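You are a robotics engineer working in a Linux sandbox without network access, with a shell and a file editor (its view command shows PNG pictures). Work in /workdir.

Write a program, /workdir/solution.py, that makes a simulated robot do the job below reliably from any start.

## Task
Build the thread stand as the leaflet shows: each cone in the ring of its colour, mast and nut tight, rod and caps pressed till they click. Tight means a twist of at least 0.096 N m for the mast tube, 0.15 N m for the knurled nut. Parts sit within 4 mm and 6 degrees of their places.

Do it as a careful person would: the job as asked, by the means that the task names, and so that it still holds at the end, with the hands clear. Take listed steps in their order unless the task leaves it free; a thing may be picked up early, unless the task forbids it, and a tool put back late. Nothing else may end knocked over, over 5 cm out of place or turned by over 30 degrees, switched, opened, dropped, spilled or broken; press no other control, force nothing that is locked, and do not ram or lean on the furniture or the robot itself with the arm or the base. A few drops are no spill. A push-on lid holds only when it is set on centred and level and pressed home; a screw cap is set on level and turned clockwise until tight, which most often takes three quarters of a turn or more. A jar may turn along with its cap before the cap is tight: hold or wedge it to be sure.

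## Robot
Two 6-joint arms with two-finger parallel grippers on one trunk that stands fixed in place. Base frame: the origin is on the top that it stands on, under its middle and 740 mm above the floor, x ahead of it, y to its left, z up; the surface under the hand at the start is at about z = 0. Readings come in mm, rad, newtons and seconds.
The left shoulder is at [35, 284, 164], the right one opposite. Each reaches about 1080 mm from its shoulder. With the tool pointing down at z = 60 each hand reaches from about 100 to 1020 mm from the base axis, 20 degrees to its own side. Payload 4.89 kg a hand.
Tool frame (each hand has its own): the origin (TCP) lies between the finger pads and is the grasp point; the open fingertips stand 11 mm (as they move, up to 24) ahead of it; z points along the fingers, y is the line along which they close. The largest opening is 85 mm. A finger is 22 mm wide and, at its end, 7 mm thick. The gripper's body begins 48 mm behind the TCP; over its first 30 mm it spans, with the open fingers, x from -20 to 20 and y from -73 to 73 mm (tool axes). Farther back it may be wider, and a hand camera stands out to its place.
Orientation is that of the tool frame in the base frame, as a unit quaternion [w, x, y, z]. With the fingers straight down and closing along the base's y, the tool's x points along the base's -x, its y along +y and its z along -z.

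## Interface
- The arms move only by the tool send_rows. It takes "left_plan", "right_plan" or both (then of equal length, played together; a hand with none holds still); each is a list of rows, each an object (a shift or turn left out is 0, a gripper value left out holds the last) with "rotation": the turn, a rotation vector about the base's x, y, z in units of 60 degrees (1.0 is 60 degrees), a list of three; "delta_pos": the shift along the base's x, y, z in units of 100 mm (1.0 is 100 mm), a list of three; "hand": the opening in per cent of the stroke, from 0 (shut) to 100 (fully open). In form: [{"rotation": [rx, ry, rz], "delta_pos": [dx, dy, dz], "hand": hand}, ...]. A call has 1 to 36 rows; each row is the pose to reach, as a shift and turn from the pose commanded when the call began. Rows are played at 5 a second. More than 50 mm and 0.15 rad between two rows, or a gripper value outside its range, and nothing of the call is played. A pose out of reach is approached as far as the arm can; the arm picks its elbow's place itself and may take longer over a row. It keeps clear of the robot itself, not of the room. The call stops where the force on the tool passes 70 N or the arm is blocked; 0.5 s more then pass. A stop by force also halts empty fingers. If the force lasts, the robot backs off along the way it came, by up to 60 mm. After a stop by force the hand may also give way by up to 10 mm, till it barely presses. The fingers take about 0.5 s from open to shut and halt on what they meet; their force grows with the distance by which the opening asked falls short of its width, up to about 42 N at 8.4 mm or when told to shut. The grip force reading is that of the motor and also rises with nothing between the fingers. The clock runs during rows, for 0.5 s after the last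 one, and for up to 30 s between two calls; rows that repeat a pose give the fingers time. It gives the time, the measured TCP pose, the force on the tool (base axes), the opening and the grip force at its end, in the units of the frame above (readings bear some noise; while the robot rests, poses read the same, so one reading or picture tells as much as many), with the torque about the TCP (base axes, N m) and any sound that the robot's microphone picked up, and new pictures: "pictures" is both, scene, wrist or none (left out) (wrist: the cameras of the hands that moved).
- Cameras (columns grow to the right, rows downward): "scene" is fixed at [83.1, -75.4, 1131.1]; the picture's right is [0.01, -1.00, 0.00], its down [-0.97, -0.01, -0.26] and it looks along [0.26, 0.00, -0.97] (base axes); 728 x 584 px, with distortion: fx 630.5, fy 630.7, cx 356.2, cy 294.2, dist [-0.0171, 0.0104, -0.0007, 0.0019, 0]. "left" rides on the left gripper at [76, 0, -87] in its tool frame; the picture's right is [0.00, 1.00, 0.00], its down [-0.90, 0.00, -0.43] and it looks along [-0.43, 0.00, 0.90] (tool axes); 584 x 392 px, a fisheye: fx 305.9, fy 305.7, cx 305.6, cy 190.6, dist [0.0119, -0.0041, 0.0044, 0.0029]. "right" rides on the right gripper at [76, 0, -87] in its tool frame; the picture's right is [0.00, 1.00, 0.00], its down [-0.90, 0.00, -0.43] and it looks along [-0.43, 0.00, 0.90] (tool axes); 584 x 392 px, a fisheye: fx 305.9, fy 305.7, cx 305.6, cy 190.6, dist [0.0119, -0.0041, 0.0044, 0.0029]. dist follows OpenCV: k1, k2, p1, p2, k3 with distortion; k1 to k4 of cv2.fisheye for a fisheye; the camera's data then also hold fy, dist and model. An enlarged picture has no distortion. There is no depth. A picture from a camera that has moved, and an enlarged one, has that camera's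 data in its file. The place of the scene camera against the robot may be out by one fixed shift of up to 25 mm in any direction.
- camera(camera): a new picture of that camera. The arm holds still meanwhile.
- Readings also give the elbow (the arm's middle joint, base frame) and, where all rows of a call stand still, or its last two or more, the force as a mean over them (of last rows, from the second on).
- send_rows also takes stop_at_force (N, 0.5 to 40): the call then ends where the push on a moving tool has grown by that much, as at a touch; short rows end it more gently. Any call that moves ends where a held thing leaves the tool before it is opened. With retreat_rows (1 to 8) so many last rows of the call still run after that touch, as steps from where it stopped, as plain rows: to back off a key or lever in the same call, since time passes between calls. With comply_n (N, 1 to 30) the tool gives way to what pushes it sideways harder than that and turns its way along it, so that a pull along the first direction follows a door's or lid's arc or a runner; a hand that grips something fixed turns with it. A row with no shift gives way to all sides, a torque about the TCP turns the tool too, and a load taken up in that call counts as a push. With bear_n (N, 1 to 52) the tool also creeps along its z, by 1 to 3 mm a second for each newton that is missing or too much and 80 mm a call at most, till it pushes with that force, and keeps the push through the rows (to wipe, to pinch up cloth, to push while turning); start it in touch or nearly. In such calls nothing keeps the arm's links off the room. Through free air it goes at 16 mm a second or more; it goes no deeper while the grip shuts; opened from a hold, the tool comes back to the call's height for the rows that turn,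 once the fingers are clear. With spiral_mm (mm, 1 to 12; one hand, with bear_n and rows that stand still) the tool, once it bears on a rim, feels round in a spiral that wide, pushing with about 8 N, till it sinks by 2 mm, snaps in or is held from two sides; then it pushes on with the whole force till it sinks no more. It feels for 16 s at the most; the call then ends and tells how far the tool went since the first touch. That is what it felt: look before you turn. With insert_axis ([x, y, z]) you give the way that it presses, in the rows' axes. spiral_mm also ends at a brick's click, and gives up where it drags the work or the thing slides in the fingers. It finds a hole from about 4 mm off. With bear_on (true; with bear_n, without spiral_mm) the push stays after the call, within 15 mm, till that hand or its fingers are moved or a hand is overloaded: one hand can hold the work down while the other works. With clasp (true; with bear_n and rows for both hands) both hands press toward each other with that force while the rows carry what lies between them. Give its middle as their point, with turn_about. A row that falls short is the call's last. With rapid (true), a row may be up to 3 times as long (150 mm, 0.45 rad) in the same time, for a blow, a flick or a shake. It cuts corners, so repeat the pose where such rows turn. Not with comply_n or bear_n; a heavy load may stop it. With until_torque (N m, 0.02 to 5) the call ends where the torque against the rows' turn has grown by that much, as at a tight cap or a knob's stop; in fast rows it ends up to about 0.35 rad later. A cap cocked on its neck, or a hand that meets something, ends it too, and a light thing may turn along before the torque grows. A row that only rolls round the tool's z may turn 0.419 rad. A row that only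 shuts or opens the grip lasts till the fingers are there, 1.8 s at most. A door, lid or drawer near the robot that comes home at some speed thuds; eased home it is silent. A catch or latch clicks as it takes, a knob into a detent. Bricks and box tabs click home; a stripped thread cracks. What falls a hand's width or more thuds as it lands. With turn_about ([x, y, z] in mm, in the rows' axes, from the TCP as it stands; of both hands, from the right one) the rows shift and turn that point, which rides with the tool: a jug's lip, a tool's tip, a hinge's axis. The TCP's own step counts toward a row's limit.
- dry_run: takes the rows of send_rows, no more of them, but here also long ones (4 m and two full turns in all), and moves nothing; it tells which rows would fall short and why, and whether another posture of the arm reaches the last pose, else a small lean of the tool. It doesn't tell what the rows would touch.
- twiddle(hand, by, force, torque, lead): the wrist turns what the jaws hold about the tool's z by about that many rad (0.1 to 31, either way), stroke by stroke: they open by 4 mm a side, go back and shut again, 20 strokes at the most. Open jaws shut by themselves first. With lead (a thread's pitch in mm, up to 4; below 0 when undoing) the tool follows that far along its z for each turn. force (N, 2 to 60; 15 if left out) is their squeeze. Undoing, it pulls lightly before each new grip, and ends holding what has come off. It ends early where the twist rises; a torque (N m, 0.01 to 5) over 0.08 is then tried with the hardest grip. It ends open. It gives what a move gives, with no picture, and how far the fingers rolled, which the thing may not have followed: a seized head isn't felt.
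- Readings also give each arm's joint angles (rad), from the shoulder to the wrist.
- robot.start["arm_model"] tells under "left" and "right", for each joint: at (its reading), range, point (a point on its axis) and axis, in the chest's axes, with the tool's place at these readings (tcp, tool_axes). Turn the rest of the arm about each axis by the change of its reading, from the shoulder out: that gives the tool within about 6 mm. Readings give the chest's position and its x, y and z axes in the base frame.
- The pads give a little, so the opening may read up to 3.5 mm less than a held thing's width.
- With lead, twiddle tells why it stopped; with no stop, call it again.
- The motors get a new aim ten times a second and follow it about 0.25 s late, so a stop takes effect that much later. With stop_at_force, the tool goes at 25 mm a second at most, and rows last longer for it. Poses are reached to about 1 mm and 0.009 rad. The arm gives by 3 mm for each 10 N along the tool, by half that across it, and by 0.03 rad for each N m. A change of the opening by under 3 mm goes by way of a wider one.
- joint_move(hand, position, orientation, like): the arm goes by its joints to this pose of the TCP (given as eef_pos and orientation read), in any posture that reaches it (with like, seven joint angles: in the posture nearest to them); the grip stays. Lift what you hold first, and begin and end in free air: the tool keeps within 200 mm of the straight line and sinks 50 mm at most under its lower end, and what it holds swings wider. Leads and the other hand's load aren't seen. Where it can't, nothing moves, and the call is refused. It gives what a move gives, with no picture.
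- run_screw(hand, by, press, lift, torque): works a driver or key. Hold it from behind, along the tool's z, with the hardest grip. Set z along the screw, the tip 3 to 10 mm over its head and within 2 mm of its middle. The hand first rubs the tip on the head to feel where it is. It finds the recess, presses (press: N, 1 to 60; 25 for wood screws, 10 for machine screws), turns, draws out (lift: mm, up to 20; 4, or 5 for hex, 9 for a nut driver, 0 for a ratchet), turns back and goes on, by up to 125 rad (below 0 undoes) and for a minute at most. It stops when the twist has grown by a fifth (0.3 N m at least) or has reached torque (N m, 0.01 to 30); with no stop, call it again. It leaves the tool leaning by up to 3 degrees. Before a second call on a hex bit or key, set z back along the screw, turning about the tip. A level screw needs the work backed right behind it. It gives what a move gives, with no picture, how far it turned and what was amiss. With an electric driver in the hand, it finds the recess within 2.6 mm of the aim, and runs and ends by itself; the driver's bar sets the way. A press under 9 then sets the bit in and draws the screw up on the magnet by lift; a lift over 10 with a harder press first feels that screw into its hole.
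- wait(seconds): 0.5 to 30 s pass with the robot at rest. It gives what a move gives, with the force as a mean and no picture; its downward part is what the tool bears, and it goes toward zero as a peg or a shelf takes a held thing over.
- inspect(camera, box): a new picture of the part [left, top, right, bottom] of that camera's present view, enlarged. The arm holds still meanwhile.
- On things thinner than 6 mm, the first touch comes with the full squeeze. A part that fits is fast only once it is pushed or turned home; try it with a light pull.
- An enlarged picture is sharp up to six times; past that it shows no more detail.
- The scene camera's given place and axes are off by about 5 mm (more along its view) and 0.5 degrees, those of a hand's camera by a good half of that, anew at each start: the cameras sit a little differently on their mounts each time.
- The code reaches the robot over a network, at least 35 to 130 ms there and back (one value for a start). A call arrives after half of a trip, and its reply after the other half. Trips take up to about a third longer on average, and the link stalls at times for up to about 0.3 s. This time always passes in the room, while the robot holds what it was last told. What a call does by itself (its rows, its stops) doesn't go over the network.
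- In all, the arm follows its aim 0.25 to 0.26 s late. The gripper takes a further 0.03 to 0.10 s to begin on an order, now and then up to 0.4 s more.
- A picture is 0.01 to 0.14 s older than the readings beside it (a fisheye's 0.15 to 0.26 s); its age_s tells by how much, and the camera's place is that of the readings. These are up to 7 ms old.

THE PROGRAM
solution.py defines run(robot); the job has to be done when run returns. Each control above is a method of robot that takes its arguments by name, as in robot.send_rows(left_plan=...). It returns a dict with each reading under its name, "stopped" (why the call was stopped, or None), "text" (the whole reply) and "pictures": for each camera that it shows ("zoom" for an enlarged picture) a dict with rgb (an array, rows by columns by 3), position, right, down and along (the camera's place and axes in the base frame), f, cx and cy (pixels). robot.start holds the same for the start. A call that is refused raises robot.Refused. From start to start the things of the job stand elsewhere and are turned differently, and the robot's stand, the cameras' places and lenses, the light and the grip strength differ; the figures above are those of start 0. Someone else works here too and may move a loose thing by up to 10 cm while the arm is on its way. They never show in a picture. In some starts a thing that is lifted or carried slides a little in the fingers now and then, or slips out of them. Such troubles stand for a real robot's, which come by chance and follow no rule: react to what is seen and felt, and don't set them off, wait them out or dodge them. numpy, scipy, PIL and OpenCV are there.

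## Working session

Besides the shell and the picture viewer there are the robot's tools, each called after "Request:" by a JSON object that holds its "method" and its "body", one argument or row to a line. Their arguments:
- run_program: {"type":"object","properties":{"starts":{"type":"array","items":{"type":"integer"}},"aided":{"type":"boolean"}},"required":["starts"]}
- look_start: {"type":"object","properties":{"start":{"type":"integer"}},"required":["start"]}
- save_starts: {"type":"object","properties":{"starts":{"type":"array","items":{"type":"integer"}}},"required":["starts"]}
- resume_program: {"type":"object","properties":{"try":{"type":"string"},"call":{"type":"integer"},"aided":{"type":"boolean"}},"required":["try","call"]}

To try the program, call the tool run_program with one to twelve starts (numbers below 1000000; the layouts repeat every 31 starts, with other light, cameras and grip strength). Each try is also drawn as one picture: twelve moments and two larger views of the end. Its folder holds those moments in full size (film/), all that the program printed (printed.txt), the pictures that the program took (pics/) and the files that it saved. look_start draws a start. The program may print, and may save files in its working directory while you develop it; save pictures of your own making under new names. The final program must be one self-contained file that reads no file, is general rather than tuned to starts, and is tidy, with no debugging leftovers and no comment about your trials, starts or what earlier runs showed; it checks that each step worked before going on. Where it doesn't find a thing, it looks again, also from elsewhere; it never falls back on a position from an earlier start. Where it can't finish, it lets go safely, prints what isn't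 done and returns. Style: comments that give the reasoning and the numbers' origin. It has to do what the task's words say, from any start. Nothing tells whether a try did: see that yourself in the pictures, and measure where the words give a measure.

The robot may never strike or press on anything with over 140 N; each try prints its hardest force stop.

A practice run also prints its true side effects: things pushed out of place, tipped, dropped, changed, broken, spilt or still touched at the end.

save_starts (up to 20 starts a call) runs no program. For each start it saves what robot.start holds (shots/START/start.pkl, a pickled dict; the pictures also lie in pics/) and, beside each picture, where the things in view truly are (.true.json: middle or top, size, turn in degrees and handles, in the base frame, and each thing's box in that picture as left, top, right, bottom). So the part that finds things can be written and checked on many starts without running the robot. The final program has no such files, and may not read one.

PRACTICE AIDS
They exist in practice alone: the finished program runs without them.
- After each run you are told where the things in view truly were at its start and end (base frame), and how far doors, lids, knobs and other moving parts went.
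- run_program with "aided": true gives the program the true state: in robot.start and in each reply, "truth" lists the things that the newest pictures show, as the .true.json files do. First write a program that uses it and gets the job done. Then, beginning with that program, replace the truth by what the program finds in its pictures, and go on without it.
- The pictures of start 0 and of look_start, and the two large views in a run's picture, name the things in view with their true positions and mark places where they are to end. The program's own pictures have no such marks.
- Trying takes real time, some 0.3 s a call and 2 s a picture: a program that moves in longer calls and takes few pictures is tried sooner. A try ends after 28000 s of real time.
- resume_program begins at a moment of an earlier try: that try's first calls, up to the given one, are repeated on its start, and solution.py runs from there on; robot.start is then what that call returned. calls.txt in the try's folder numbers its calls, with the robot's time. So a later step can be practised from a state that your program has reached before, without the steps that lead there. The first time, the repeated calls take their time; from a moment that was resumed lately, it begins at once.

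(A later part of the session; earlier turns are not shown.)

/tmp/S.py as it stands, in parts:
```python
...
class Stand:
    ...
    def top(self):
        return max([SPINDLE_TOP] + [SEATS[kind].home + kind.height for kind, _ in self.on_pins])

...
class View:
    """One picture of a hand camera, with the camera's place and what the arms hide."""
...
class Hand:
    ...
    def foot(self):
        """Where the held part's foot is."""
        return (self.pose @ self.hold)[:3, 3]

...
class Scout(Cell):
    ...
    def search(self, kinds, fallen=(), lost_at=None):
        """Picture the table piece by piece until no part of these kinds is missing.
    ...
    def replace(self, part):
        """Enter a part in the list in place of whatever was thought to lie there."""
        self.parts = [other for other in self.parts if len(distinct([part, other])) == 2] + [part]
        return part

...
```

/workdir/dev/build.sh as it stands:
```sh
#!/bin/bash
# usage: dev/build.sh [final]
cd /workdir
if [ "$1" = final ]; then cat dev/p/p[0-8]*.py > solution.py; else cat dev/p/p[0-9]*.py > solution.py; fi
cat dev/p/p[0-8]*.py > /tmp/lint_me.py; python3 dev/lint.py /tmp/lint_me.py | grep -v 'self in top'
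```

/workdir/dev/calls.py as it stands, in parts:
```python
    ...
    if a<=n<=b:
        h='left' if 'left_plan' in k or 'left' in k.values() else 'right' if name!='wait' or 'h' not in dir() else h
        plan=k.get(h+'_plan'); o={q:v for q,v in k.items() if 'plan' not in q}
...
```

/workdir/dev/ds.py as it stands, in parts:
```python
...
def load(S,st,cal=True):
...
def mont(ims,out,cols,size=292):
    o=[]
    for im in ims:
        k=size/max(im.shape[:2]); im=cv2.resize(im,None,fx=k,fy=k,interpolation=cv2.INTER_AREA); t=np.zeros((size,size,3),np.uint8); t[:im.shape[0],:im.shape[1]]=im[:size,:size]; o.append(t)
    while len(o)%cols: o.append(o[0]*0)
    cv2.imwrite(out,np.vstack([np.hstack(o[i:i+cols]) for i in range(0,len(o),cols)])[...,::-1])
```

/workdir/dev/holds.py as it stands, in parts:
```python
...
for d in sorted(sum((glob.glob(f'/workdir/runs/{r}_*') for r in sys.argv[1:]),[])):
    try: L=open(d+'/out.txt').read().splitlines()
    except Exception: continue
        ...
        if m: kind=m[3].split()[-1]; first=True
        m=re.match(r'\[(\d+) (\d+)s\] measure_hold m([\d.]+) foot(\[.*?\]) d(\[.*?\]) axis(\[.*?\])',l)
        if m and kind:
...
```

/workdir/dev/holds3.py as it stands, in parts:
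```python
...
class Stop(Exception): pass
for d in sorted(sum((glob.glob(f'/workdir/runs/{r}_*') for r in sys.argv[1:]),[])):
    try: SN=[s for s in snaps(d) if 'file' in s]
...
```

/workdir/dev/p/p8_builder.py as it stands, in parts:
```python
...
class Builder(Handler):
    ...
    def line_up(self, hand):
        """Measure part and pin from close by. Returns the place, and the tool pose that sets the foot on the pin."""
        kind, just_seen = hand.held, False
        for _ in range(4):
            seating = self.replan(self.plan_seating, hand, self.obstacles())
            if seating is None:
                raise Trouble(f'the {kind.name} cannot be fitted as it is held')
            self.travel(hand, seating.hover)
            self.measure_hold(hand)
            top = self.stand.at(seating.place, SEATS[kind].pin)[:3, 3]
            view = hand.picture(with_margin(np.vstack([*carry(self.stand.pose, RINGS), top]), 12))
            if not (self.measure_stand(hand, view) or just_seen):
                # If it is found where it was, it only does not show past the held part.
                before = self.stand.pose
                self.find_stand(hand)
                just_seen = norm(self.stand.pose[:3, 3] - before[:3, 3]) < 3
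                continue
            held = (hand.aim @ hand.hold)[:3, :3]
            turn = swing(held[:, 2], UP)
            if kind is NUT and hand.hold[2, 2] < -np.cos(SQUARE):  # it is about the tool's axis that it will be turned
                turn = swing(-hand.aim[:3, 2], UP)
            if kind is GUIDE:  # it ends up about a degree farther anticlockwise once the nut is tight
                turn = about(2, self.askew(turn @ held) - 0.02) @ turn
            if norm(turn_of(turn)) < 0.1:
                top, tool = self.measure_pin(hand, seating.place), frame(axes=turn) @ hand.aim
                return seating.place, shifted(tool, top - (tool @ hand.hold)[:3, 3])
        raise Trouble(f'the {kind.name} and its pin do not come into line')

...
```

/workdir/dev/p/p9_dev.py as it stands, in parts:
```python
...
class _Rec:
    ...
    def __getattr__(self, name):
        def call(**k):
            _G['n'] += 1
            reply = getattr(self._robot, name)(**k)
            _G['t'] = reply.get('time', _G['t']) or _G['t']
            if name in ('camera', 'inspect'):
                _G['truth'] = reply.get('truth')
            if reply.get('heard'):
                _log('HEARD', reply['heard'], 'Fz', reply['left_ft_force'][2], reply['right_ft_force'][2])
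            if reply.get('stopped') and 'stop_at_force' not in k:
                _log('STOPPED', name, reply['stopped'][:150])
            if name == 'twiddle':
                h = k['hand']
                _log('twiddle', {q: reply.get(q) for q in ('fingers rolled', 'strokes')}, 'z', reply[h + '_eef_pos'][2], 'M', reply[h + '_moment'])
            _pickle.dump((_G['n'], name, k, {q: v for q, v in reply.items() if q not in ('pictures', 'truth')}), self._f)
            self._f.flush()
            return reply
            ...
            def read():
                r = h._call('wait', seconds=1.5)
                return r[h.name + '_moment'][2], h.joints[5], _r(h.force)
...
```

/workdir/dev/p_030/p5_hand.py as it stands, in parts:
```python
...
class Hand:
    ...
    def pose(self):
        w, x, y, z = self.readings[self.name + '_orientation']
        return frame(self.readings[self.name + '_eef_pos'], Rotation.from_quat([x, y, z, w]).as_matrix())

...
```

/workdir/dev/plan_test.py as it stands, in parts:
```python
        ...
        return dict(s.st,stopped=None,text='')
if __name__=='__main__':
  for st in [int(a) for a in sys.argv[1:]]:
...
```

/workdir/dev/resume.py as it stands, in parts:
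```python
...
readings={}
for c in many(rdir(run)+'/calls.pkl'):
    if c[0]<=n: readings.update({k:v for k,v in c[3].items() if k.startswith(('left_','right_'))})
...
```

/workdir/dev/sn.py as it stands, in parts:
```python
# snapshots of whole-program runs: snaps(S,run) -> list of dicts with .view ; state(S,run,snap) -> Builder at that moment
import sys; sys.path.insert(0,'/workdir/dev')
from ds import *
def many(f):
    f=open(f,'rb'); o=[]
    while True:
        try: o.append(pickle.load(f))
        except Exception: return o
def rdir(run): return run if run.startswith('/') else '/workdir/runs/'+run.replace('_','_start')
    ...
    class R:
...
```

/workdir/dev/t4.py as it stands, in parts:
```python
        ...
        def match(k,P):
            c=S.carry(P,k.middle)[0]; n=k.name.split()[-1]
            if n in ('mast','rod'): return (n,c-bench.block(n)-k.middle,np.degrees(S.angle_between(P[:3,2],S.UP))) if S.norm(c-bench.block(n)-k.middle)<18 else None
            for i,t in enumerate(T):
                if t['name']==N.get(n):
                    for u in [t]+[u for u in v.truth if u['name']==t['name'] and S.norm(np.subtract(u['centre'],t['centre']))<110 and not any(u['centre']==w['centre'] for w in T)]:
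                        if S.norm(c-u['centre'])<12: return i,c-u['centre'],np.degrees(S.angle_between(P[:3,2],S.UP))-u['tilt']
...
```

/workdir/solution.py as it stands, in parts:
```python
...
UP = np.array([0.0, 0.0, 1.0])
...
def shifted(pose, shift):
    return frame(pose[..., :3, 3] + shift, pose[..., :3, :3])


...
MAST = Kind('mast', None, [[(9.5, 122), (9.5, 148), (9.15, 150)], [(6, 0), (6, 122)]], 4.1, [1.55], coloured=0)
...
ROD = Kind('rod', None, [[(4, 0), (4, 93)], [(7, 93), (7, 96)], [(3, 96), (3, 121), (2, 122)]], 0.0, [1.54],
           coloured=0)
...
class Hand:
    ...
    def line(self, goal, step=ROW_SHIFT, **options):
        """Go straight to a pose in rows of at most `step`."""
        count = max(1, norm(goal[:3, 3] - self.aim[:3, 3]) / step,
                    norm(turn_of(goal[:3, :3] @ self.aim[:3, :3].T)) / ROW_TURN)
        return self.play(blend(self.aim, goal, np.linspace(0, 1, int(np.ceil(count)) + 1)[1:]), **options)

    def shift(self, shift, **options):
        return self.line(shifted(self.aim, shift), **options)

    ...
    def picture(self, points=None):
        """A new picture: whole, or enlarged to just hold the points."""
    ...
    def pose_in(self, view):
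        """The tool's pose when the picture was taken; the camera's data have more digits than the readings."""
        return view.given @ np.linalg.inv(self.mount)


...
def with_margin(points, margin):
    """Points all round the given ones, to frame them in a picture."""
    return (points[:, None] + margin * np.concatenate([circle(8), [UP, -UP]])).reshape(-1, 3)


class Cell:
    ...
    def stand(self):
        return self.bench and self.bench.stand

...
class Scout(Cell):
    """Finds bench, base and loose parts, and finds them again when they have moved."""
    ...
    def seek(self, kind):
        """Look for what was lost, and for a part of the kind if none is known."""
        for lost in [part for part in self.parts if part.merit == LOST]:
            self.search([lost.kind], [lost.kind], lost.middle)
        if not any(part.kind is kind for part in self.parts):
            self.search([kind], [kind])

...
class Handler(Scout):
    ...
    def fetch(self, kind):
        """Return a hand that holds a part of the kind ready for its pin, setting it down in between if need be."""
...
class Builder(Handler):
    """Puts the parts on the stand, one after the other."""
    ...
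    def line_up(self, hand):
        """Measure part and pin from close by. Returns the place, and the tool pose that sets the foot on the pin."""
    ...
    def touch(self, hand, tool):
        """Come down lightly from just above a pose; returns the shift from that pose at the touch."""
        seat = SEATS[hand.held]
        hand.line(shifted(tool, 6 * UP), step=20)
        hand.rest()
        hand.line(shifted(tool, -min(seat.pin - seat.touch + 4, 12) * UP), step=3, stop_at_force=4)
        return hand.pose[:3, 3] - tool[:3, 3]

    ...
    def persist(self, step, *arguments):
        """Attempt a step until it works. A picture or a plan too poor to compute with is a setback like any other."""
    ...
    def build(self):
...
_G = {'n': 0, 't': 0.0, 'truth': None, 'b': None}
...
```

View /tmp/m.png

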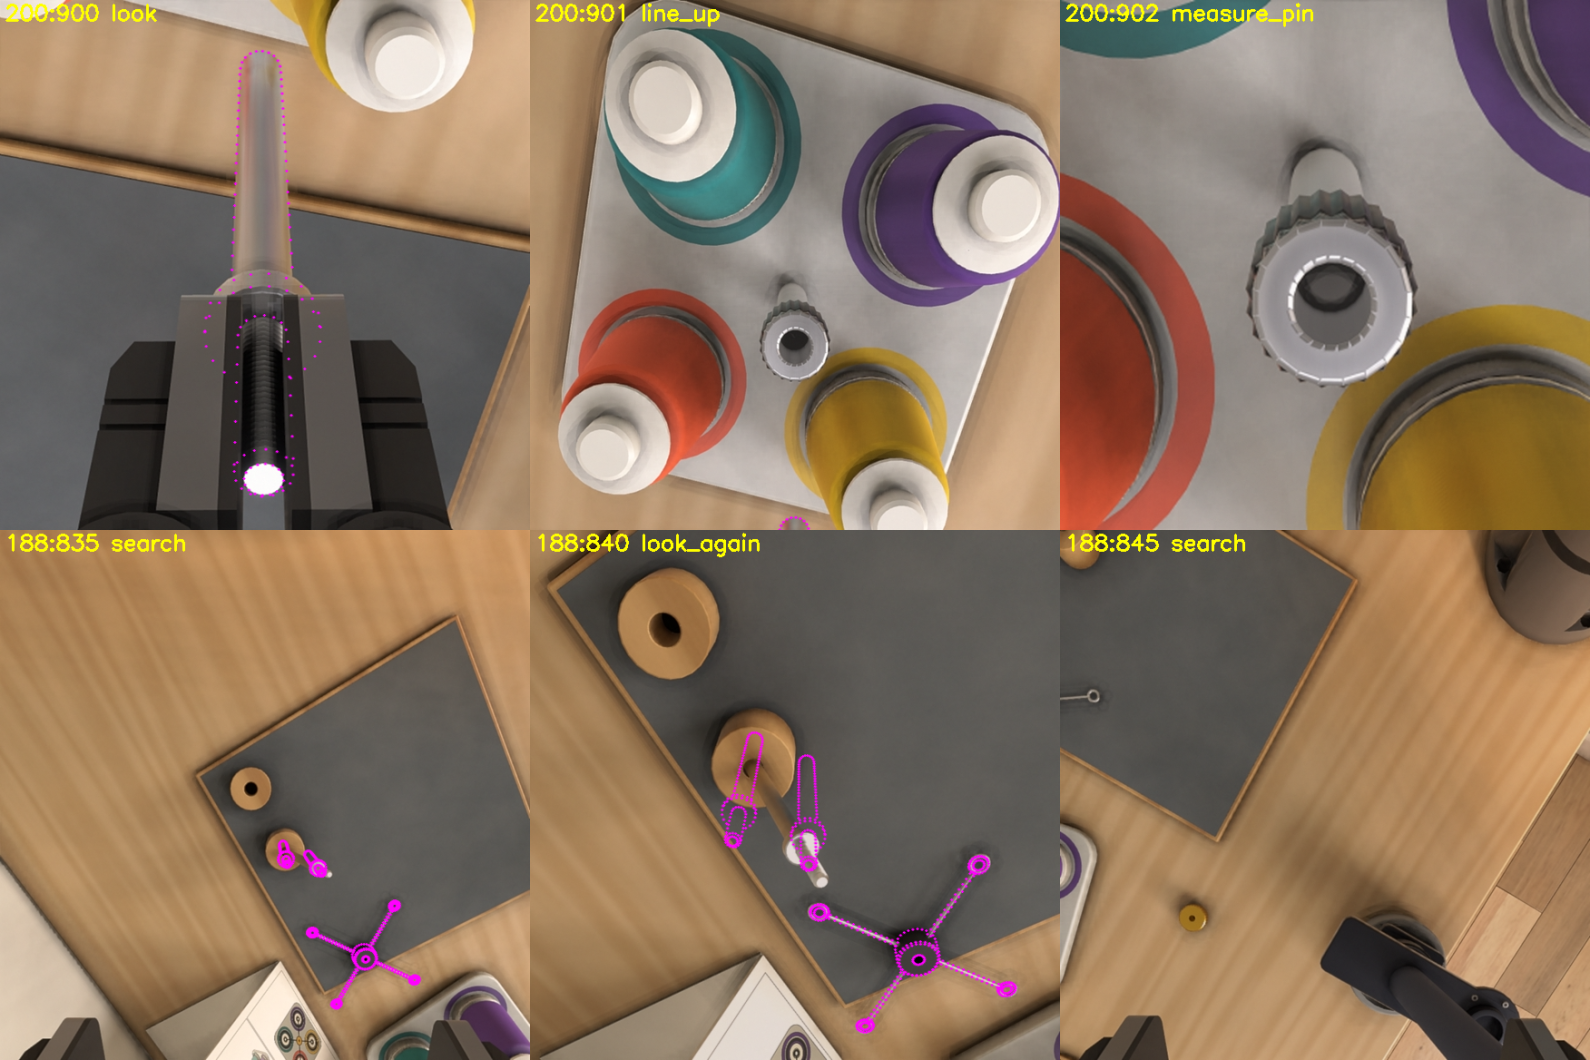

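```bash
cd /workdir; export OMP_NUM_THREADS=1 OPENBLAS_NUM_THREADS=1; cat > dev/pecks.py <<'E'
# pecks per kind, and for one kind the touches in the tool's axes relative to the first aim
import sys; sys.path.insert(0,'/workdir/dev')
from sn import *
import re,collections
from scipy.spatial.transform import Rotation as R
N=collections.defaultdict(list); want=sys.argv[1]
for d in sorted(sum((glob.glob(f'/workdir/runs/{r}_*') for r in sys.argv[2:]),[])):
    L=open(d+'/out.txt').read().splitlines(); calls=None; T=[]
    for l in L:
        if ' measure_hold ' in l: mh=l
        if ' measure_pin ' in l: T=[]
        m=re.match(r'\[(\d+) \d+s\] line F4 ',l)
        if m: T.append(int(m[1]))
        m=re.match(r'\[(\d+) \d+s\] peck (.*) (True|False) foot-top(\[.*\])',l)
        if m:
            k=m[2].split()[-1]; N[k].append(len(T)-(k in('mast','rod','nut')) if m[3]=='True' else -1)
            if k==want:
                calls=calls or {c[0]:c for c in many(d+'/calls.pkl')}; c=calls[int(m[1])]; h='left' if 'left_plan' in c[2] else 'right'
                w,x,y,z=c[3][h+'_orientation']; A=R.from_quat([x,y,z,w]).as_matrix(); tool=np.array(c[3][h+'_eef_pos'])-eval(m[4])
                Q=np.array([(np.array(calls[t][3][h+'_eef_pos'])-tool)@A for t in T])
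                print(d.split('start')[-1],h[0],m[3][0],'z%.1f'%-Q[0,2],re.search(r'foot(\[.*?\])',mh)[1].replace(' ',''),' '.join('%.1f,%.1f'%tuple(q[:2]) for q in Q[1:]))
for k,v in N.items(): print(k,sorted(collections.Counter(v).items()))
E
python3 dev/pecks.py rod 027 030 031 | grep -v "^157 r F" | cut -c1-260
```

```text
124 r T z-1.5 [0.7,1.0,123.2] -1.0,-0.3
125 r T z-0.2 [0.6,-0.8,125.6] 0.5,0.5
126 r F z0.5 [-1.6,-0.9,123.8] 1.1,0.3 -0.5,0.6 0.2,-1.6 0.5,-1.4
126 r F z0.6 [-1.5,-0.8,123.9] 1.7,0.6 0.7,-0.3 -0.4,0.1 0.2,0.3 -0.5,-1.6 0.9,-1.5 -1.1,1.5 0.6,0.6 2.1,-1.1 1.3,2.5
126 r T z0.1 [-1.3,-0.9,124.1] 0.5,1.2 -0.6,0.2 -0.2,-1.1 1.1,-0.4 -1.7,0.6 1.1,0.4 -2.0,-1.4
127 r T z-4.4 [1.3,-0.7,123.9] -2.1,-0.1
128 r T z-1.2 [-1.9,1.0,122.8] -0.1,0.5 -1.4,-0.4
129 r T z0.0 [-0.3,-0.9,124.6] -0.9,-0.7
130 r T z-1.1 [1.3,0.2,124.2] -0.8,0.7
131 r F z-1.1 [1.1,-1.3,122.6] -0.4,-0.6 -1.8,0.1 -0.7,1.4 0.2,-0.4
131 r T z-1.1 [3.3,-1.4,122.5] -0.1,-0.1
132 r T z2.5 [-1.2,0.3,123.1] 1.5,-0.2
133 r T z0.2 [0.1,1.3,123.9] 0.4,-0.5
134 r T z2.7 [0.2,0.9,123.1] 1.7,-0.3
135 r T z-0.6 [0.1,0.6,124.0] 0.9,0.2
165 r T z-1.1 [0.6,-0.9,124.2] -0.9,0.3
168 r T z0.4 [-0.2,0.4,122.8] 0.7,-0.0
173 r T z-0.9 [0.7,0.9,123.9] -0.6,0.3
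175 r T z-2.6 [2.4,1.4,123.2] -1.0,-0.3
176 r T z1.7 [-0.2,-1.6,123.1] 1.7,-0.6 0.5,0.5 1.2,1.3 1.1,-1.1
178 r T z-1.2 [0.9,-0.3,122.7] -1.2,-0.4
180 r F z1.4 [0.1,-1.2,123.2] 0.4,-0.3 0.8,-0.1 1.6,0.3 -0.3,1.6
180 r T z0.4 [2.2,-1.0,123.8] 0.3,-0.4
181 r F z0.0 [0.8,-0.9,123.5] -0.4,0.1 1.1,-0.4 -0.4,1.1 -1.0,-1.3
181 r T z-0.4 [1.4,-0.8,123.5] -0.6,-0.1 -0.3,0.4 -0.4,-0.8 0.1,0.2 0.9,-0.5 -1.7,0.7
183 l T z-2.7 [-0.1,0.3,121.9] -1.3,0.5
184 r T z-0.4 [-0.5,-0.8,123.1] 0.4,-0.5
185 r F z1.8 [1.5,-1.6,124.7] 0.7,0.3 0.7,0.3 1.5,0.2 1.2,-0.9
185 r T z1.1 [1.8,-1.6,125.4] 0.7,0.3 0.5,-0.9 2.1,1.1 0.2,0.7 2.0,-0.7 -1.2,0.5
157 r T z1.4 [2.0,0.8,123.8] 0.7,0.0 1.8,0.2 0.9,-0.7 -0.1,1.1
190 r T z-1.1 [-0.5,-0.7,123.7] -1.0,-0.0
198 r F z-3.1 [-2.0,-1.4,124.3] -2.2,0.9 -2.4,-0.6 -1.6,-0.6 -4.1,0.6
198 r T z-3.5 [-1.9,-1.3,124.3] -2.6,0.0 -2.9,-1.2
200 r F z1.6 [-1.5,-0.5,124.5] 0.8,-0.1 1.8,-0.0 0.4,0.7 1.1,-1.5
200 r F z1.7 [-0.2,-0.4,124.6] 2.5,0.8 1.3,1.0 1.1,-0.4 0.1,-0.5 2.1,-1.5 -0.2,0.7 2.9,-0.8 0.4,-1.4 0.5,1.6 1.6,-0.7
200 r F z2.6 [2.5,-0.3,123.1] 1.4,0.3 2.6,-0.3 1.8,-1.8 3.1,-0.3 1.8,0.8 0.3,-1.1 0.5,0.8 2.7,1.8 1.4,-0.9 4.7,1.0 4.0,-1.8 1.7,1.6 -0.2,-0.2 0.5,2.4 3.6,0.8 2.7,-1.7
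200 r F z2.6 [5.7,-0.3,122.7] 1.4,-0.6 2.2,0.1 1.1,0.4 3.2,0.6
200 r F z2.0 [3.8,-0.4,123.5] 1.5,-0.6 1.7,0.7 0.3,0.3 2.4,-0.9 0.3,-1.5 2.2,0.5 1.3,1.7 -0.2,0.1 1.1,-2.3 3.0,0.4
200 r F z1.7 [7.1,-0.4,123.5] 0.8,0.0 2.2,0.1 0.9,-1.4 0.5,1.5 0.4,0.0 -0.5,0.1 2.6,1.0 2.8,-0.5 2.0,-1.2 -0.7,-1.8 1.9,0.8 -0.6,1.5 1.4,2.7 1.5,-2.5 -1.9,0.2 3.0,2.0
200 r F z-12.2 [-1.5,0.7,123.6] 
200 r F z-12.1 [3.3,0.1,124.4] 
200 r F z-12.1 [0.6,0.4,124.2] 
200 r F z-12.2 [3.7,-0.2,124.0] 
200 r F z-12.0 [3.1,0.1,124.1] 
200 r T z2.8 [10.0,-0.3,123.8] 1.6,-0.8 1.4,0.2 3.3,0.4 1.5,1.2 -0.0,-0.9 4.5,-1.2
200 r F z-12.0 [10.3,0.1,124.2] 
200 r T z2.2 [16.0,-0.5,123.2] 1.7,-1.4 3.7,-0.1
200 r F z1.8 [24.3,-0.6,122.4] 1.4,-0.2 -0.1,-0.8 0.3,0.1 1.0,0.7
200 r F z-11.2 [15.1,0.1,123.2] 
200 r T z2.1 [23.5,-0.6,122.1] -0.3,0.3 0.8,0.2 1.1,-0.4 1.6,0.8 3.0,-0.4 1.2,-0.9 3.6,2.0
200 r T z1.1 [29.1,-0.2,121.1] 0.7,-0.2 3.4,0.7
200 r F z-11.6 [33.9,-0.6,119.1] 
200 r F z-11.1 [28.5,0.3,121.3] 
200 r F z-10.9 [28.0,0.1,123.0] 
200 r F z-11.3 [28.3,0.1,123.1] 
200 r F z-11.7 [28.0,0.2,123.1] 
200 r F z-11.8 [36.4,-0.3,118.8] 
201 r T z2.3 [-0.0,-0.2,124.6] 2.1,0.5
202 r T z-2.2 [2.9,-0.2,123.9] -2.5,-0.4 -1.4,-0.1
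203 r F z0.4 [-1.6,0.1,123.5] -0.3,0.4 0.3,0.2 0.7,-0.9 1.5,1.2
203 r T z0.8 [-1.0,0.4,123.3] 0.1,0.7
205 r T z-1.0 [1.0,-0.1,124.0] -0.3,-0.4
208 r T z-1.8 [0.3,-0.5,123.1] -1.4,0.9 -1.1,0.4
210 r T z-0.2 [-1.2,-0.1,124.2] 0.3,0.3
213 r T z0.5 [-0.2,-0.0,122.8] 0.5,0.9 0.9,-0.1 0.9,-0.7
mast [(-1, 1), (1, 30), (2, 5), (3, 1)]
pad [(-1, 4), (1, 137), (2, 4), (4, 1), (5, 1), (8, 1)]
holder [(-1, 11), (1, 123), (2, 12), (3, 6), (4, 2), (9, 1)]
cone [(1, 144)]
cap [(-1, 6), (1, 124), (2, 17), (4, 2), (6, 1)]
rod [(-1, 56), (1, 23), (2, 6), (3, 1), (4, 2), (6, 3), (7, 2)]
guide [(1, 30), (2, 2), (4, 1)]
nut [(1, 28), (2, 5)]
```

```bash
cd /workdir; cat dev/x8.py; cat dev/ds.py | head -60; python3 - <<'E'
import pickle
s=pickle.load(open('/workdir/runs/031_start200/start.pkl','rb')); print({k:v for k,v in s.items() if k not in('pictures','arm_model','text')})
import sys; sys.path.insert(0,'/workdir/dev')
from sn import *
import re
for d in sorted(glob.glob('/workdir/runs/031_*')+glob.glob('/workdir/runs/027_start126')+glob.glob('/workdir/runs/030_start18[15]')):
    n=int(re.search(r'\[(\d+) \d+s\] close_on rod',open(d+'/out.txt').read())[1]); c=[c for c in many(d+'/calls.pkl') if c[0]==n][0]
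    print(d[-3:],c[3]['right_grip_force'],c[3]['right_grip_width'],end=' | ')
E
```

```text
def _run(robot):
    b = Builder(robot)
    b.to_do = [MAST, ROD, GUIDE, NUT]
    screw = Builder.screw
    Builder.make_room = lambda *a: None

    def shot(h, home, tag):
        h.set_opening(h.width + 14)
        h.line(home)
        v = h.picture(with_margin(carry(home, UP * 18), 20))
        _pickle.dump(v.__dict__, open(f'shot_{_G["n"]:04d}_{tag}.pkl', 'wb'))

    def probe(h, step, pause):
        def read():
            return h._call('wait', seconds=1.0)[h.name + '_moment'][2]
        h.set_opening(0)
        start, out = h.aim, [read(), read()]
        for k in range(1, int(0.09 / step) + 1):
            h.line(turned_about(start, start[:3, 3], rotation(start[:3, 2] * step * k)))
            out += ['|', h.readings[h.name + '_moment'][2]] + [read() for _ in range(pause)]
            if abs(out[-1]) > 0.25:
                break
        _log('PROBE w', h.opening, *out)

    def screwed(b, h):
        kind = h.held
        ok = screw(b, h)
        if ok:
            home = h.aim
            shot(h, home, kind.name + '_first')
            for torque in ((0.22, 0.3, 0.38) if kind is MAST else (0.19, 'p', 'p', 0.19, 0.25, 'p', 0.25, 0.32, 'p')):
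                if torque == 'p':
                    probe(h, 0.03, 3)
                else:
                    h.twiddle(by=2.0, force=25, torque=torque, lead=THREADS[kind].pitch)
                _log('DID', kind.name, torque)
                shot(h, home, f'{kind.name}_{torque}')
        return ok
    Builder.screw = screwed
    Builder.align_guide = lambda b, h: b.inspect_seat(h, GUIDE, 4)
    b.build()
# loader for the survey data set
import sys,glob,pickle,numpy as np,cv2,os
sys.path[:0]=['/workdir','/workdir/dev']
np.set_printoptions(precision=2,suppress=True,linewidth=170)
import types
def build(upto='p[0-8]'):
    S=types.ModuleType('S'); src=''.join(open(f).read() for f in sorted(glob.glob(f'/workdir/dev/p/{upto}*.py')))
    open('/tmp/S.py','w').write(src); exec(compile(src,'/tmp/S.py','exec'),S.__dict__); return S
STARTS=[31,4,7,8,10,11,13,15,18,24,27]
def load(S,st,cal=True):
    d=f'/workdir/runs/015_start{st}'; data,truth,b=pickle.load(open(d+'/data.pkl','rb'))
    fs=[f for f in sorted(glob.glob(d+'/pics/*.png')) if '/000_' not in f]; out=[]
    C=pickle.load(open(d+'/cal.pkl','rb')) if cal and os.path.exists(d+'/cal.pkl') else None
    for f,(h,tag,vd,tr) in zip(fs,data):
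        v=S.View.__new__(S.View); v.__dict__.update(vd); v.rgb=cv2.imread(f)[...,::-1].copy(); v.hand=h; v.truth=tr; v.file=f
        v.tag,v.t=(tag,None) if isinstance(tag,str) else tag
        if C: v.correct(C[h])
        out.append(v)
    return out,truth,b
def mont(ims,out,cols,size=292):
    o=[]
    for im in ims:
        k=size/max(im.shape[:2]); im=cv2.resize(im,None,fx=k,fy=k,interpolation=cv2.INTER_AREA); t=np.zeros((size,size,3),np.uint8); t[:im.shape[0],:im.shape[1]]=im[:size,:size]; o.append(t)
    while len(o)%cols: o.append(o[0]*0)
    cv2.imwrite(out,np.vstack([np.hstack(o[i:i+cols]) for i in range(0,len(o),cols)])[...,::-1])
{'stopped': None, 'time': 0.0, 'left_eef_pos': [487.8, 477.1, 320.1], 'left_orientation': [0.0, 0.0, 1.0, 0.0], 'left_ft_force': [-0.5, -0.3, 1.0], 'left_moment': [0.0, 0.0, -0.01], 'left_grip_width': 84.9, 'left_grip_force': 0.0, 'left_joint angles': [-0.449, -0.192, 0.0, 1.812, 1.62, 1.571, -0.449], 'left_elbow': [-9.1, 374.1, 586.1], 'right_eef_pos': [629.0, -120.8, 243.0], 'right_orientation': [0.0, 0.0, 1.0, 0.0], 'right_ft_force': [0.3, -0.1, -0.1], 'right_moment': [0.0, 0.02, 0.02], 'right_grip_width': 85.2, 'right_grip_force': 0.0, 'right_joint angles': [0.274, 0.347, 0.0, 1.424, 1.772, 1.571, 0.274], 'right_elbow': [195.9, -372.9, 565.9], 'chest position': [0.0, 0.1, 164.0], 'chest axes': [[1.0, 0.0, 0.0], [0.0, 1.0, 0.0], [0.0, 0.0, 1.0]]}
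126 42.9 5.7 | 181 38.8 5.3 | 185 36.7 5.8 | 157 36.3 5.8 | 188 18.5 5.6 | 190 26.7 5.6 | 198 27.8 5.7 | 200 19.8 5.7 | 201 26.3 5.7 | 202 30.8 5.7 | 203 30.0 5.9 | 205 34.5 5.5 | 208 39.3 5.6 | 210 38.5 5.7 | 213 34.8 5.7 | 
```

```bash
cd /workdir; cat > dev/x9.py <<'E'


def _run(robot):
    b = Builder(robot)
    b.to_do = [MAST]
    Builder.make_room = lambda *a: None
    Builder.align_guide = lambda b, h: None
    search = Scout.search
    Scout.search = lambda s, kinds, *a: search(s, set(kinds) & {MAST, ROD}, *a)
    b.build()
    rng = np.random.default_rng(1)

    def job():
        b.seek(ROD)
        h = next((h for h in b.hands if h.held), None) or b.fetch(ROD)
        for rnd in range(2):
            place, tool = b.line_up(h)
            top = (tool @ h.hold)[:3, 3]
            above = shifted(tool, UP * (h.aim[2, 3] - tool[2, 3]))
            h.line(above, step=25)

            def shot(tag, got):
                v = h.picture(with_margin(top[None], 15))
                _pickle.dump(dict(view=v.__dict__, tag=tag, got=got, top=top, tool=tool, hold=h.hold, pose=h.pose_in(v), force=h.force, stand=b.stand.pose), open(f'shot_{_G["n"]:04d}.pkl', 'wb'))
            got = b.touch(h, shifted(tool, 4.5 * tool[:3, 1]))
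            shot('ref', got)
            aim = shifted(tool, got[2] * (UP + 0.4 * tool[:3, 0] * [1, 1, 0]))
            h.shift(5 * UP)
            for k in range(12):
                off = np.r_[rng.normal(0, 0.9, 2), 0]
                got = b.touch(h, shifted(aim, off))
                shot('in' if got[2] < -5 else 'miss', got)
                h.shift((5 - got[2]) * UP, step=8)
            h.line(above, step=25)
    b.persist(job)
E
dev/build.sh; cat dev/x9.py >> solution.py
```

```text
long lines: []
```

Request:
{"method": "run_program", "body": {
  "starts": [200,126,185,198],
  "aided": true
}}

```text
start 200: the program ran to its end; ended at 486 s after 328 calls; force stops 0; side effects: stand rod is still touched; picture: runs/032_start200/film.png
truly, at the start (base frame, mm): thread stand base middle [374.0, 118.0, 71.0], turned -93.0 degrees; felt pad middle [367.0, 300.0, 14.0], turned -128.0 degrees; cone holder middle [229.0, 192.0, 19.0], turned 118.0 degrees; thread cone middle [349.0, 392.0, 58.0], turned -14.0 degrees; felt pad middle [208.0, 434.0, 11.0], turned -31.0 degrees; cone holder middle [609.0, -177.0, 19.0], turned -162.0 degrees; thread cone middle [618.0, 515.0, 50.0], turned -30.0 degrees; felt pad middle [174.0, 564.0, 6.0], turned -60.0 degrees; cone holder middle [334.0, -379.0, 19.0], turned 74.0 degrees; thread cone middle [384.0, 555.0, 58.0], turned -2.0 degrees; felt pad middle [265.0, 263.0, 12.0], turned 4.0 degrees; cone holder middle [235.0, -189.0, 27.0], turned 170.0 degrees; thread cone middle [539.0, 443.0, 54.0], turned 95.0 degrees; thread guide middle [447.0, -88.0, 16.0], turned 90.0 degrees; spool cap middle [134.0, -276.0, 9.0], turned -71.0 degrees; spool cap middle [98.0, -181.0, 9.0], turned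 68.0 degrees
truly, at the end (base frame, mm): thread stand base middle [373.0, 118.0, 71.0], turned -93.0 degrees; felt pad middle [367.0, 300.0, 14.0], turned -128.0 degrees; cone holder middle [229.0, 192.0, 19.0], turned 118.0 degrees; thread cone middle [349.0, 392.0, 58.0], turned -14.0 degrees; felt pad middle [208.0, 434.0, 11.0], turned -31.0 degrees; cone holder middle [609.0, -177.0, 19.0], turned -162.0 degrees; thread cone middle [618.0, 515.0, 50.0], turned -30.0 degrees; felt pad middle [174.0, 564.0, 6.0], turned -60.0 degrees; cone holder middle [334.0, -379.0, 19.0], turned 74.0 degrees; thread cone middle [384.0, 555.0, 58.0], turned -2.0 degrees; felt pad middle [265.0, 263.0, 12.0], turned 4.0 degrees; cone holder middle [235.0, -189.0, 27.0], turned 170.0 degrees; thread cone middle [539.0, 443.0, 54.0], turned 95.0 degrees; thread guide middle [447.0, -88.0, 16.0], turned 90.0 degrees; spool cap middle [134.0, -276.0, 9.0], turned -71.0 degrees; spool cap middle [98.0, -181.0, 9.0], turned 68.0 degrees

start 126: the program ran to its end; ended at 484 s after 326 calls; force stops 0; side effects: stand rod is still touched; picture: runs/032_start126/film.png
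truly, at the start (base frame, mm): thread stand base middle [402.0, 148.0, 71.0], turned -80.0 degrees; felt pad middle [343.0, 326.0, 14.0], turned 168.0 degrees; cone holder middle [612.0, -202.0, 19.0], turned -126.0 degrees; thread cone middle [345.0, 421.0, 58.0], turned -68.0 degrees; felt pad middle [215.0, 168.0, 6.0], turned -173.0 degrees; cone holder middle [278.0, -200.0, 27.0], turned -45.0 degrees; thread cone middle [551.0, 524.0, 50.0], turned -135.0 degrees; felt pad middle [194.0, 328.0, 14.0], turned -79.0 degrees; cone holder middle [395.0, -179.0, 27.0], turned -150.0 degrees; thread cone middle [312.0, 511.0, 58.0], turned -25.0 degrees; felt pad middle [454.0, 329.0, 14.0], turned -12.0 degrees; cone holder middle [262.0, -6.0, 25.0], turned -148.0 degrees; thread cone middle [228.0, 244.0, 54.0], turned 87.0 degrees; thread guide middle [447.0, -41.0, 16.0], turned -10.0 degrees; spool cap middle [276.0, -285.0, 17.0], turned -143.0 degrees; spool cap middle [336.0, -49.0, 17.0], turned -171.0 degrees
truly, at the end (base frame, mm): thread stand base middle [402.0, 148.0, 71.0], turned -80.0 degrees; felt pad middle [343.0, 326.0, 14.0], turned 168.0 degrees; cone holder middle [612.0, -202.0, 19.0], turned -126.0 degrees; thread cone middle [345.0, 421.0, 58.0], turned -68.0 degrees; felt pad middle [215.0, 168.0, 6.0], turned -173.0 degrees; cone holder middle [278.0, -200.0, 27.0], turned -45.0 degrees; thread cone middle [551.0, 524.0, 50.0], turned -135.0 degrees; felt pad middle [194.0, 328.0, 14.0], turned -79.0 degrees; cone holder middle [395.0, -179.0, 27.0], turned -150.0 degrees; thread cone middle [312.0, 511.0, 58.0], turned -25.0 degrees; felt pad middle [454.0, 329.0, 14.0], turned -12.0 degrees; cone holder middle [262.0, -6.0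, 25.0], turned -148.0 degrees; thread cone middle [228.0, 244.0, 54.0], turned 87.0 degrees; thread guide middle [447.0, -41.0, 16.0], turned -10.0 degrees; spool cap middle [276.0, -285.0, 17.0], turned -143.0 degrees; spool cap middle [336.0, -49.0, 17.0], turned -171.0 degrees

start 185: the program ran to its end; ended at 511 s after 330 calls; force stops 0; side effects: stand rod is still touched; picture: runs/032_start185/film.png
truly, at the start (base frame, mm): thread stand base middle [367.0, 142.0, 71.0], turned -97.0 degrees; felt pad middle [602.0, 525.0, 6.0], turned -172.0 degrees; cone holder middle [90.0, -166.0, 19.0], turned 11.0 degrees; thread cone middle [501.0, 446.0, 58.0], turned -14.0 degrees; felt pad middle [196.0, 129.0, 6.0], turned 141.0 degrees; cone holder middle [305.0, -25.0, 27.0], turned 160.0 degrees; thread cone middle [182.0, 606.0, 50.0], turned 32.0 degrees; felt pad middle [280.0, 578.0, 11.0], turned 174.0 degrees; cone holder middle [629.0, -117.0, 19.0], turned 99.0 degrees; thread cone middle [262.0, 381.0, 58.0], turned -14.0 degrees; felt pad middle [381.0, 378.0, 14.0], turned -45.0 degrees; cone holder middle [166.0, -284.0, 19.0], turned 107.0 degrees; thread cone middle [404.0, 522.0, 58.0], turned 169.0 degrees; thread guide middle [454.0, -43.0, 16.0], turned 7.0 degrees; spool cap middle [175.0, -13.0, 9.0], turned -74.0 degrees; spool cap middle [278.0, -199.0, 17.0], turned 137.0 degrees
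truly, at the end (base frame, mm): thread stand base middle [367.0, 142.0, 71.0], turned -97.0 degrees; felt pad middle [602.0, 525.0, 6.0], turned -172.0 degrees; cone holder middle [90.0, -166.0, 19.0], turned 11.0 degrees; thread cone middle [501.0, 446.0, 58.0], turned -14.0 degrees; felt pad middle [196.0, 129.0, 6.0], turned 141.0 degrees; cone holder middle [305.0, -25.0, 27.0], turned 160.0 degrees; thread cone middle [182.0, 606.0, 50.0], turned 32.0 degrees; felt pad middle [280.0, 578.0, 11.0], turned 174.0 degrees; cone holder middle [629.0, -117.0, 19.0], turned 99.0 degrees; thread cone middle [262.0, 381.0, 58.0], turned -14.0 degrees; felt pad middle [381.0, 378.0, 14.0], turned -45.0 degrees; cone holder middle [166.0, -284.0, 19.0], turned 107.0 degrees; thread cone middle [404.0, 522.0, 58.0], turned 169.0 degrees; thread guide middle [454.0, -43.0, 16.0], turned 7.0 degrees; spool cap middle [175.0, -13.0, 9.0], turned -74.0 degrees; spool cap middle [278.0, -199.0, 17.0], turned 137.0 degrees

start 198: the program ran to its end; ended at 503 s after 326 calls; force stops 0; side effects: stand rod is still touched; picture: runs/032_start198/film.png
truly, at the start (base frame, mm): thread stand base middle [356.0, 47.0, 71.0], turned 169.0 degrees; felt pad middle [263.0, 425.0, 14.0], turned -134.0 degrees; cone holder middle [370.0, -98.0, 23.0], turned -2.0 degrees; thread cone middle [422.0, 403.0, 58.0], turned -4.0 degrees; felt pad middle [291.0, 213.0, 14.0], turned -139.0 degrees; cone holder middle [649.0, -370.0, 19.0], turned 81.0 degrees; thread cone middle [175.0, 501.0, 50.0], turned 175.0 degrees; felt pad middle [215.0, 332.0, 12.0], turned -10.0 degrees; cone holder middle [375.0, -305.0, 27.0], turned 106.0 degrees; thread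 cone middle [150.0, 237.0, 50.0], turned 75.0 degrees; felt pad middle [569.0, 470.0, 6.0], turned 65.0 degrees; cone holder middle [345.0, -404.0, 27.0], turned 128.0 degrees; thread cone middle [557.0, 378.0, 50.0], turned 175.0 degrees; thread guide middle [360.0, -197.0, 16.0], turned -90.0 degrees; spool cap middle [168.0, 19.0, 9.0], turned 1.0 degrees; spool cap middle [229.0, -391.0, 17.0], turned -1.0 degrees
truly, at the end (base frame, mm): thread stand base middle [356.0, 47.0, 71.0], turned 169.0 degrees; felt pad middle [263.0, 425.0, 14.0], turned -134.0 degrees; cone holder middle [370.0, -98.0, 23.0], turned -2.0 degrees; thread cone middle [422.0, 403.0, 58.0], turned -4.0 degrees; felt pad middle [291.0, 213.0, 14.0], turned -139.0 degrees; cone holder middle [649.0, -370.0, 19.0], turned 81.0 degrees; thread cone middle [175.0, 501.0, 50.0], turned 175.0 degrees; felt pad middle [215.0, 332.0, 12.0], turned -10.0 degrees; cone holder middle [375.0, -305.0, 27.0], turned 106.0 degrees; thread cone middle [150.0, 237.0, 50.0], turned 75.0 degrees; felt pad middle [569.0, 470.0, 6.0], turned 65.0 degrees; cone holder middle [345.0, -404.0, 27.0], turned 128.0 degrees; thread cone middle [557.0, 378.0, 50.0], turned 175.0 degrees; thread guide middle [360.0, -197.0, 16.0], turned -91.0 degrees; spool cap middle [168.0, 19.0, 9.0], turned 1.0 degrees; spool cap middle [229.0, -391.0, 17.0], turned -1.0 degrees
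```

```bash
cd /workdir; export OMP_NUM_THREADS=1 OPENBLAS_NUM_THREADS=1; cat > dev/shots9.py <<'E'
import sys; sys.path.insert(0,'/workdir/dev')
from sn import *
def shots(S,run):
    o=[]
    for f in sorted(glob.glob(rdir(run)+'/shot_*.pkl')):
        s=pickle.load(open(f,'rb')); v=S.View.__new__(S.View); v.__dict__.update(s['view']); s['v']=v; s['n']=int(f[-8:-4]); o.append(s)
    return o
if __name__=='__main__':
    S=build(); ims=[]
    for st in (200,126,185,198):
        X=shots(S,f'032_{st}'); print(st)
        for i,s in enumerate(X):
            q=(s['pose'][:3,3]-s['tool'][:3,3])@s['tool'][:3,:3]; f=((s['pose']@s['hold'])[:3,3]-s['top'])@s['tool'][:3,:3]
            print(f"{s['tag'][0].upper() if s['tag']!='miss' else '-'} {q[0]:.1f},{q[1]:.1f} f{f[0]:.1f},{f[1]:.1f},{-f[2]:.1f}",end=' | ' if i%13<12 else '\n')
            if i<6:
                im=s['v'].rgb.copy(); cv2.putText(im,f"{st} {s['tag']} {f[0]:.1f},{f[1]:.1f}",(5,35),0,1.2,(255,0,0),3); ims.append(im)
    mont(ims,'/tmp/m.png',6,290); print(ims[0].shape)
E
python3 dev/shots9.py
```

```text
200
R 0.1,3.9 f0.6,4.1,-4.7 | I -0.8,0.3 f-0.8,0.3,-17.0 | - -1.8,-1.7 f-1.8,-1.8,-4.8 | I -1.3,-0.1 f-1.3,-0.1,-16.9 | I -1.2,1.2 f-1.2,1.1,-15.9 | I -0.5,0.5 f-0.5,0.5,-15.4 | I -1.6,0.4 f-1.5,0.4,-16.5 | I -0.1,-0.1 f-0.2,-0.1,-16.8 | - -0.2,1.3 f-0.1,1.2,-4.9 | - -1.9,-0.9 f-1.9,-0.9,-4.6 | I -0.5,0.3 f-0.4,0.2,-16.5 | I -0.6,0.3 f-0.6,0.2,-16.1 | - -3.0,0.3 f-3.1,0.2,-4.7
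R 0.5,4.6 f0.6,4.8,-3.7 | - 1.9,-0.8 f2.0,-0.6,-3.6 | - -0.7,-0.9 f-0.7,-0.6,-3.7 | I -1.1,0.5 f-0.7,-0.1,-15.6 | - -1.8,-2.2 f-1.8,-2.1,-3.6 | I -1.1,1.2 f-1.2,1.2,-16.5 | I -0.8,0.3 f-0.9,0.4,-16.2 | - 0.0,-1.0 f-0.1,-0.8,-3.5 | I -0.9,0.2 f-1.0,0.3,-16.1 | - 0.9,-0.4 f0.7,-0.3,-3.8 | - -0.8,-0.7 f-0.6,-1.0,-3.9 | I -0.9,0.2 f-0.8,-0.1,-16.6 | I -0.3,-0.5 f-0.2,-0.6,-15.7
126
R -0.9,3.8 f-1.1,4.2,-2.7 | I -1.0,0.5 f-0.7,0.1,-15.6 | - -1.6,-2.7 f-1.2,-3.2,-2.7 | I -2.1,0.8 f-1.9,0.9,-14.9 | I -0.3,0.5 f-0.8,0.4,-14.6 | I -0.8,0.8 f-1.2,0.8,-14.0 | I -1.0,0.8 f-0.7,0.6,-14.5 | - 0.4,-0.5 f1.2,-0.7,-2.5 | I -1.9,0.7 f-1.9,0.6,-13.7 | I -0.1,-1.2 f-0.8,-0.8,-14.3 | - -0.6,-0.3 f-0.2,-0.2,-2.7 | I 0.7,-0.7 f0.4,-0.8,-13.8 | - -1.3,2.2 f-1.1,1.6,-2.7
R -0.1,4.4 f-0.2,4.5,-2.4 | - 1.7,-1.6 f1.4,-1.4,-2.5 | I -2.1,0.8 f-1.9,0.3,-16.0 | I -0.1,0.4 f0.4,0.2,-14.0 | - -3.1,-1.6 f-3.3,-1.9,-2.3 | - -1.2,1.5 f-1.8,1.3,-2.3 | I -1.4,-0.1 f-1.3,0.5,-14.5 | - -0.2,-1.4 f-0.7,-1.7,-2.4 | I -0.1,0.6 f-0.4,1.3,-14.4 | I -0.3,-0.2 f0.1,0.4,-14.6 | - 0.3,-0.7 f0.8,-1.3,-2.3 | I -0.5,-0.0 f-0.9,0.5,-13.9 | I -1.0,1.1 f-0.8,1.2,-14.4
185
R 1.4,4.4 f1.1,4.2,1.5 | - 0.9,-0.8 f0.6,-1.0,1.3 | - 1.9,-1.6 f2.7,-2.0,1.5 | I 0.8,-0.3 f0.8,0.1,-10.8 | I 2.1,0.9 f2.0,1.1,-10.5 | I 0.7,0.1 f1.1,0.3,-9.7 | - -0.1,0.7 f-0.0,0.9,1.5 | I 2.7,1.6 f2.6,0.9,-11.3 | I 1.3,0.8 f1.4,0.4,-11.4 | I 2.0,0.3 f2.1,0.9,-10.1 | I 2.5,-0.6 f2.3,-0.8,-11.4 | I 3.0,0.6 f2.9,0.2,-11.1 | I 0.4,0.5 f0.8,1.1,-9.6
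R 1.0,4.5 f1.1,5.0,1.9 | - 4.3,0.2 f4.5,0.9,1.5 | - 1.5,-0.2 f1.6,-0.7,1.8 | - 1.2,0.8 f1.4,1.4,1.8 | - 1.3,-2.0 f1.4,-2.3,1.8 | - 1.3,2.2 f1.3,1.9,1.8 | - 1.0,0.9 f1.2,1.6,1.7 | - 3.3,-0.7 f3.4,-1.1,1.8 | - 0.7,0.4 f0.7,0.1,1.8 | - 3.6,-1.1 f3.8,-0.4,1.6 | - 3.4,-0.8 f3.5,-1.3,1.6 | - 0.8,0.5 f0.9,0.0,1.7 | - 1.5,0.5 f1.6,0.2,1.7
198
R 0.9,4.6 f1.0,4.5,-1.1 | I -0.3,0.8 f-0.3,0.6,-13.9 | I 0.9,-1.0 f1.0,-0.9,-13.7 | I -0.0,0.6 f0.2,0.5,-13.1 | I 0.4,0.6 f0.6,0.5,-13.4 | I -0.0,-0.1 f-0.1,0.4,-12.7 | I 0.3,0.5 f0.1,0.9,-12.7 | I 0.8,0.3 f1.0,-0.1,-12.8 | I 1.0,0.7 f0.6,1.0,-12.6 | I 0.9,-0.0 f0.5,0.3,-13.0 | I 1.3,0.9 f1.4,0.3,-13.3 | I 1.0,0.5 f0.9,0.4,-13.2 | - -0.9,1.0 f-1.1,1.0,-1.4
R 1.1,5.3 f0.9,5.3,-1.2 | - 3.4,-0.1 f4.1,0.4,-1.2 | - 0.8,0.4 f0.7,0.4,-1.2 | I -0.0,0.0 f0.3,0.3,-12.6 | I -1.0,-1.2 f-0.5,-0.6,-12.7 | I -1.1,1.9 f-0.4,1.6,-12.4 | I -0.2,0.9 f-0.2,0.9,-13.5 | I 1.4,-0.1 f1.2,-0.0,-13.7 | - -0.3,0.7 f-0.3,0.9,-1.2 | I 1.1,0.1 f1.2,0.2,-12.0 | I 0.3,-1.3 f-0.0,-1.3,-12.4 | I 1.4,0.5 f1.1,0.4,-13.9 | I 0.6,0.3 f0.7,0.3,-13.2
(584, 584, 3)
```

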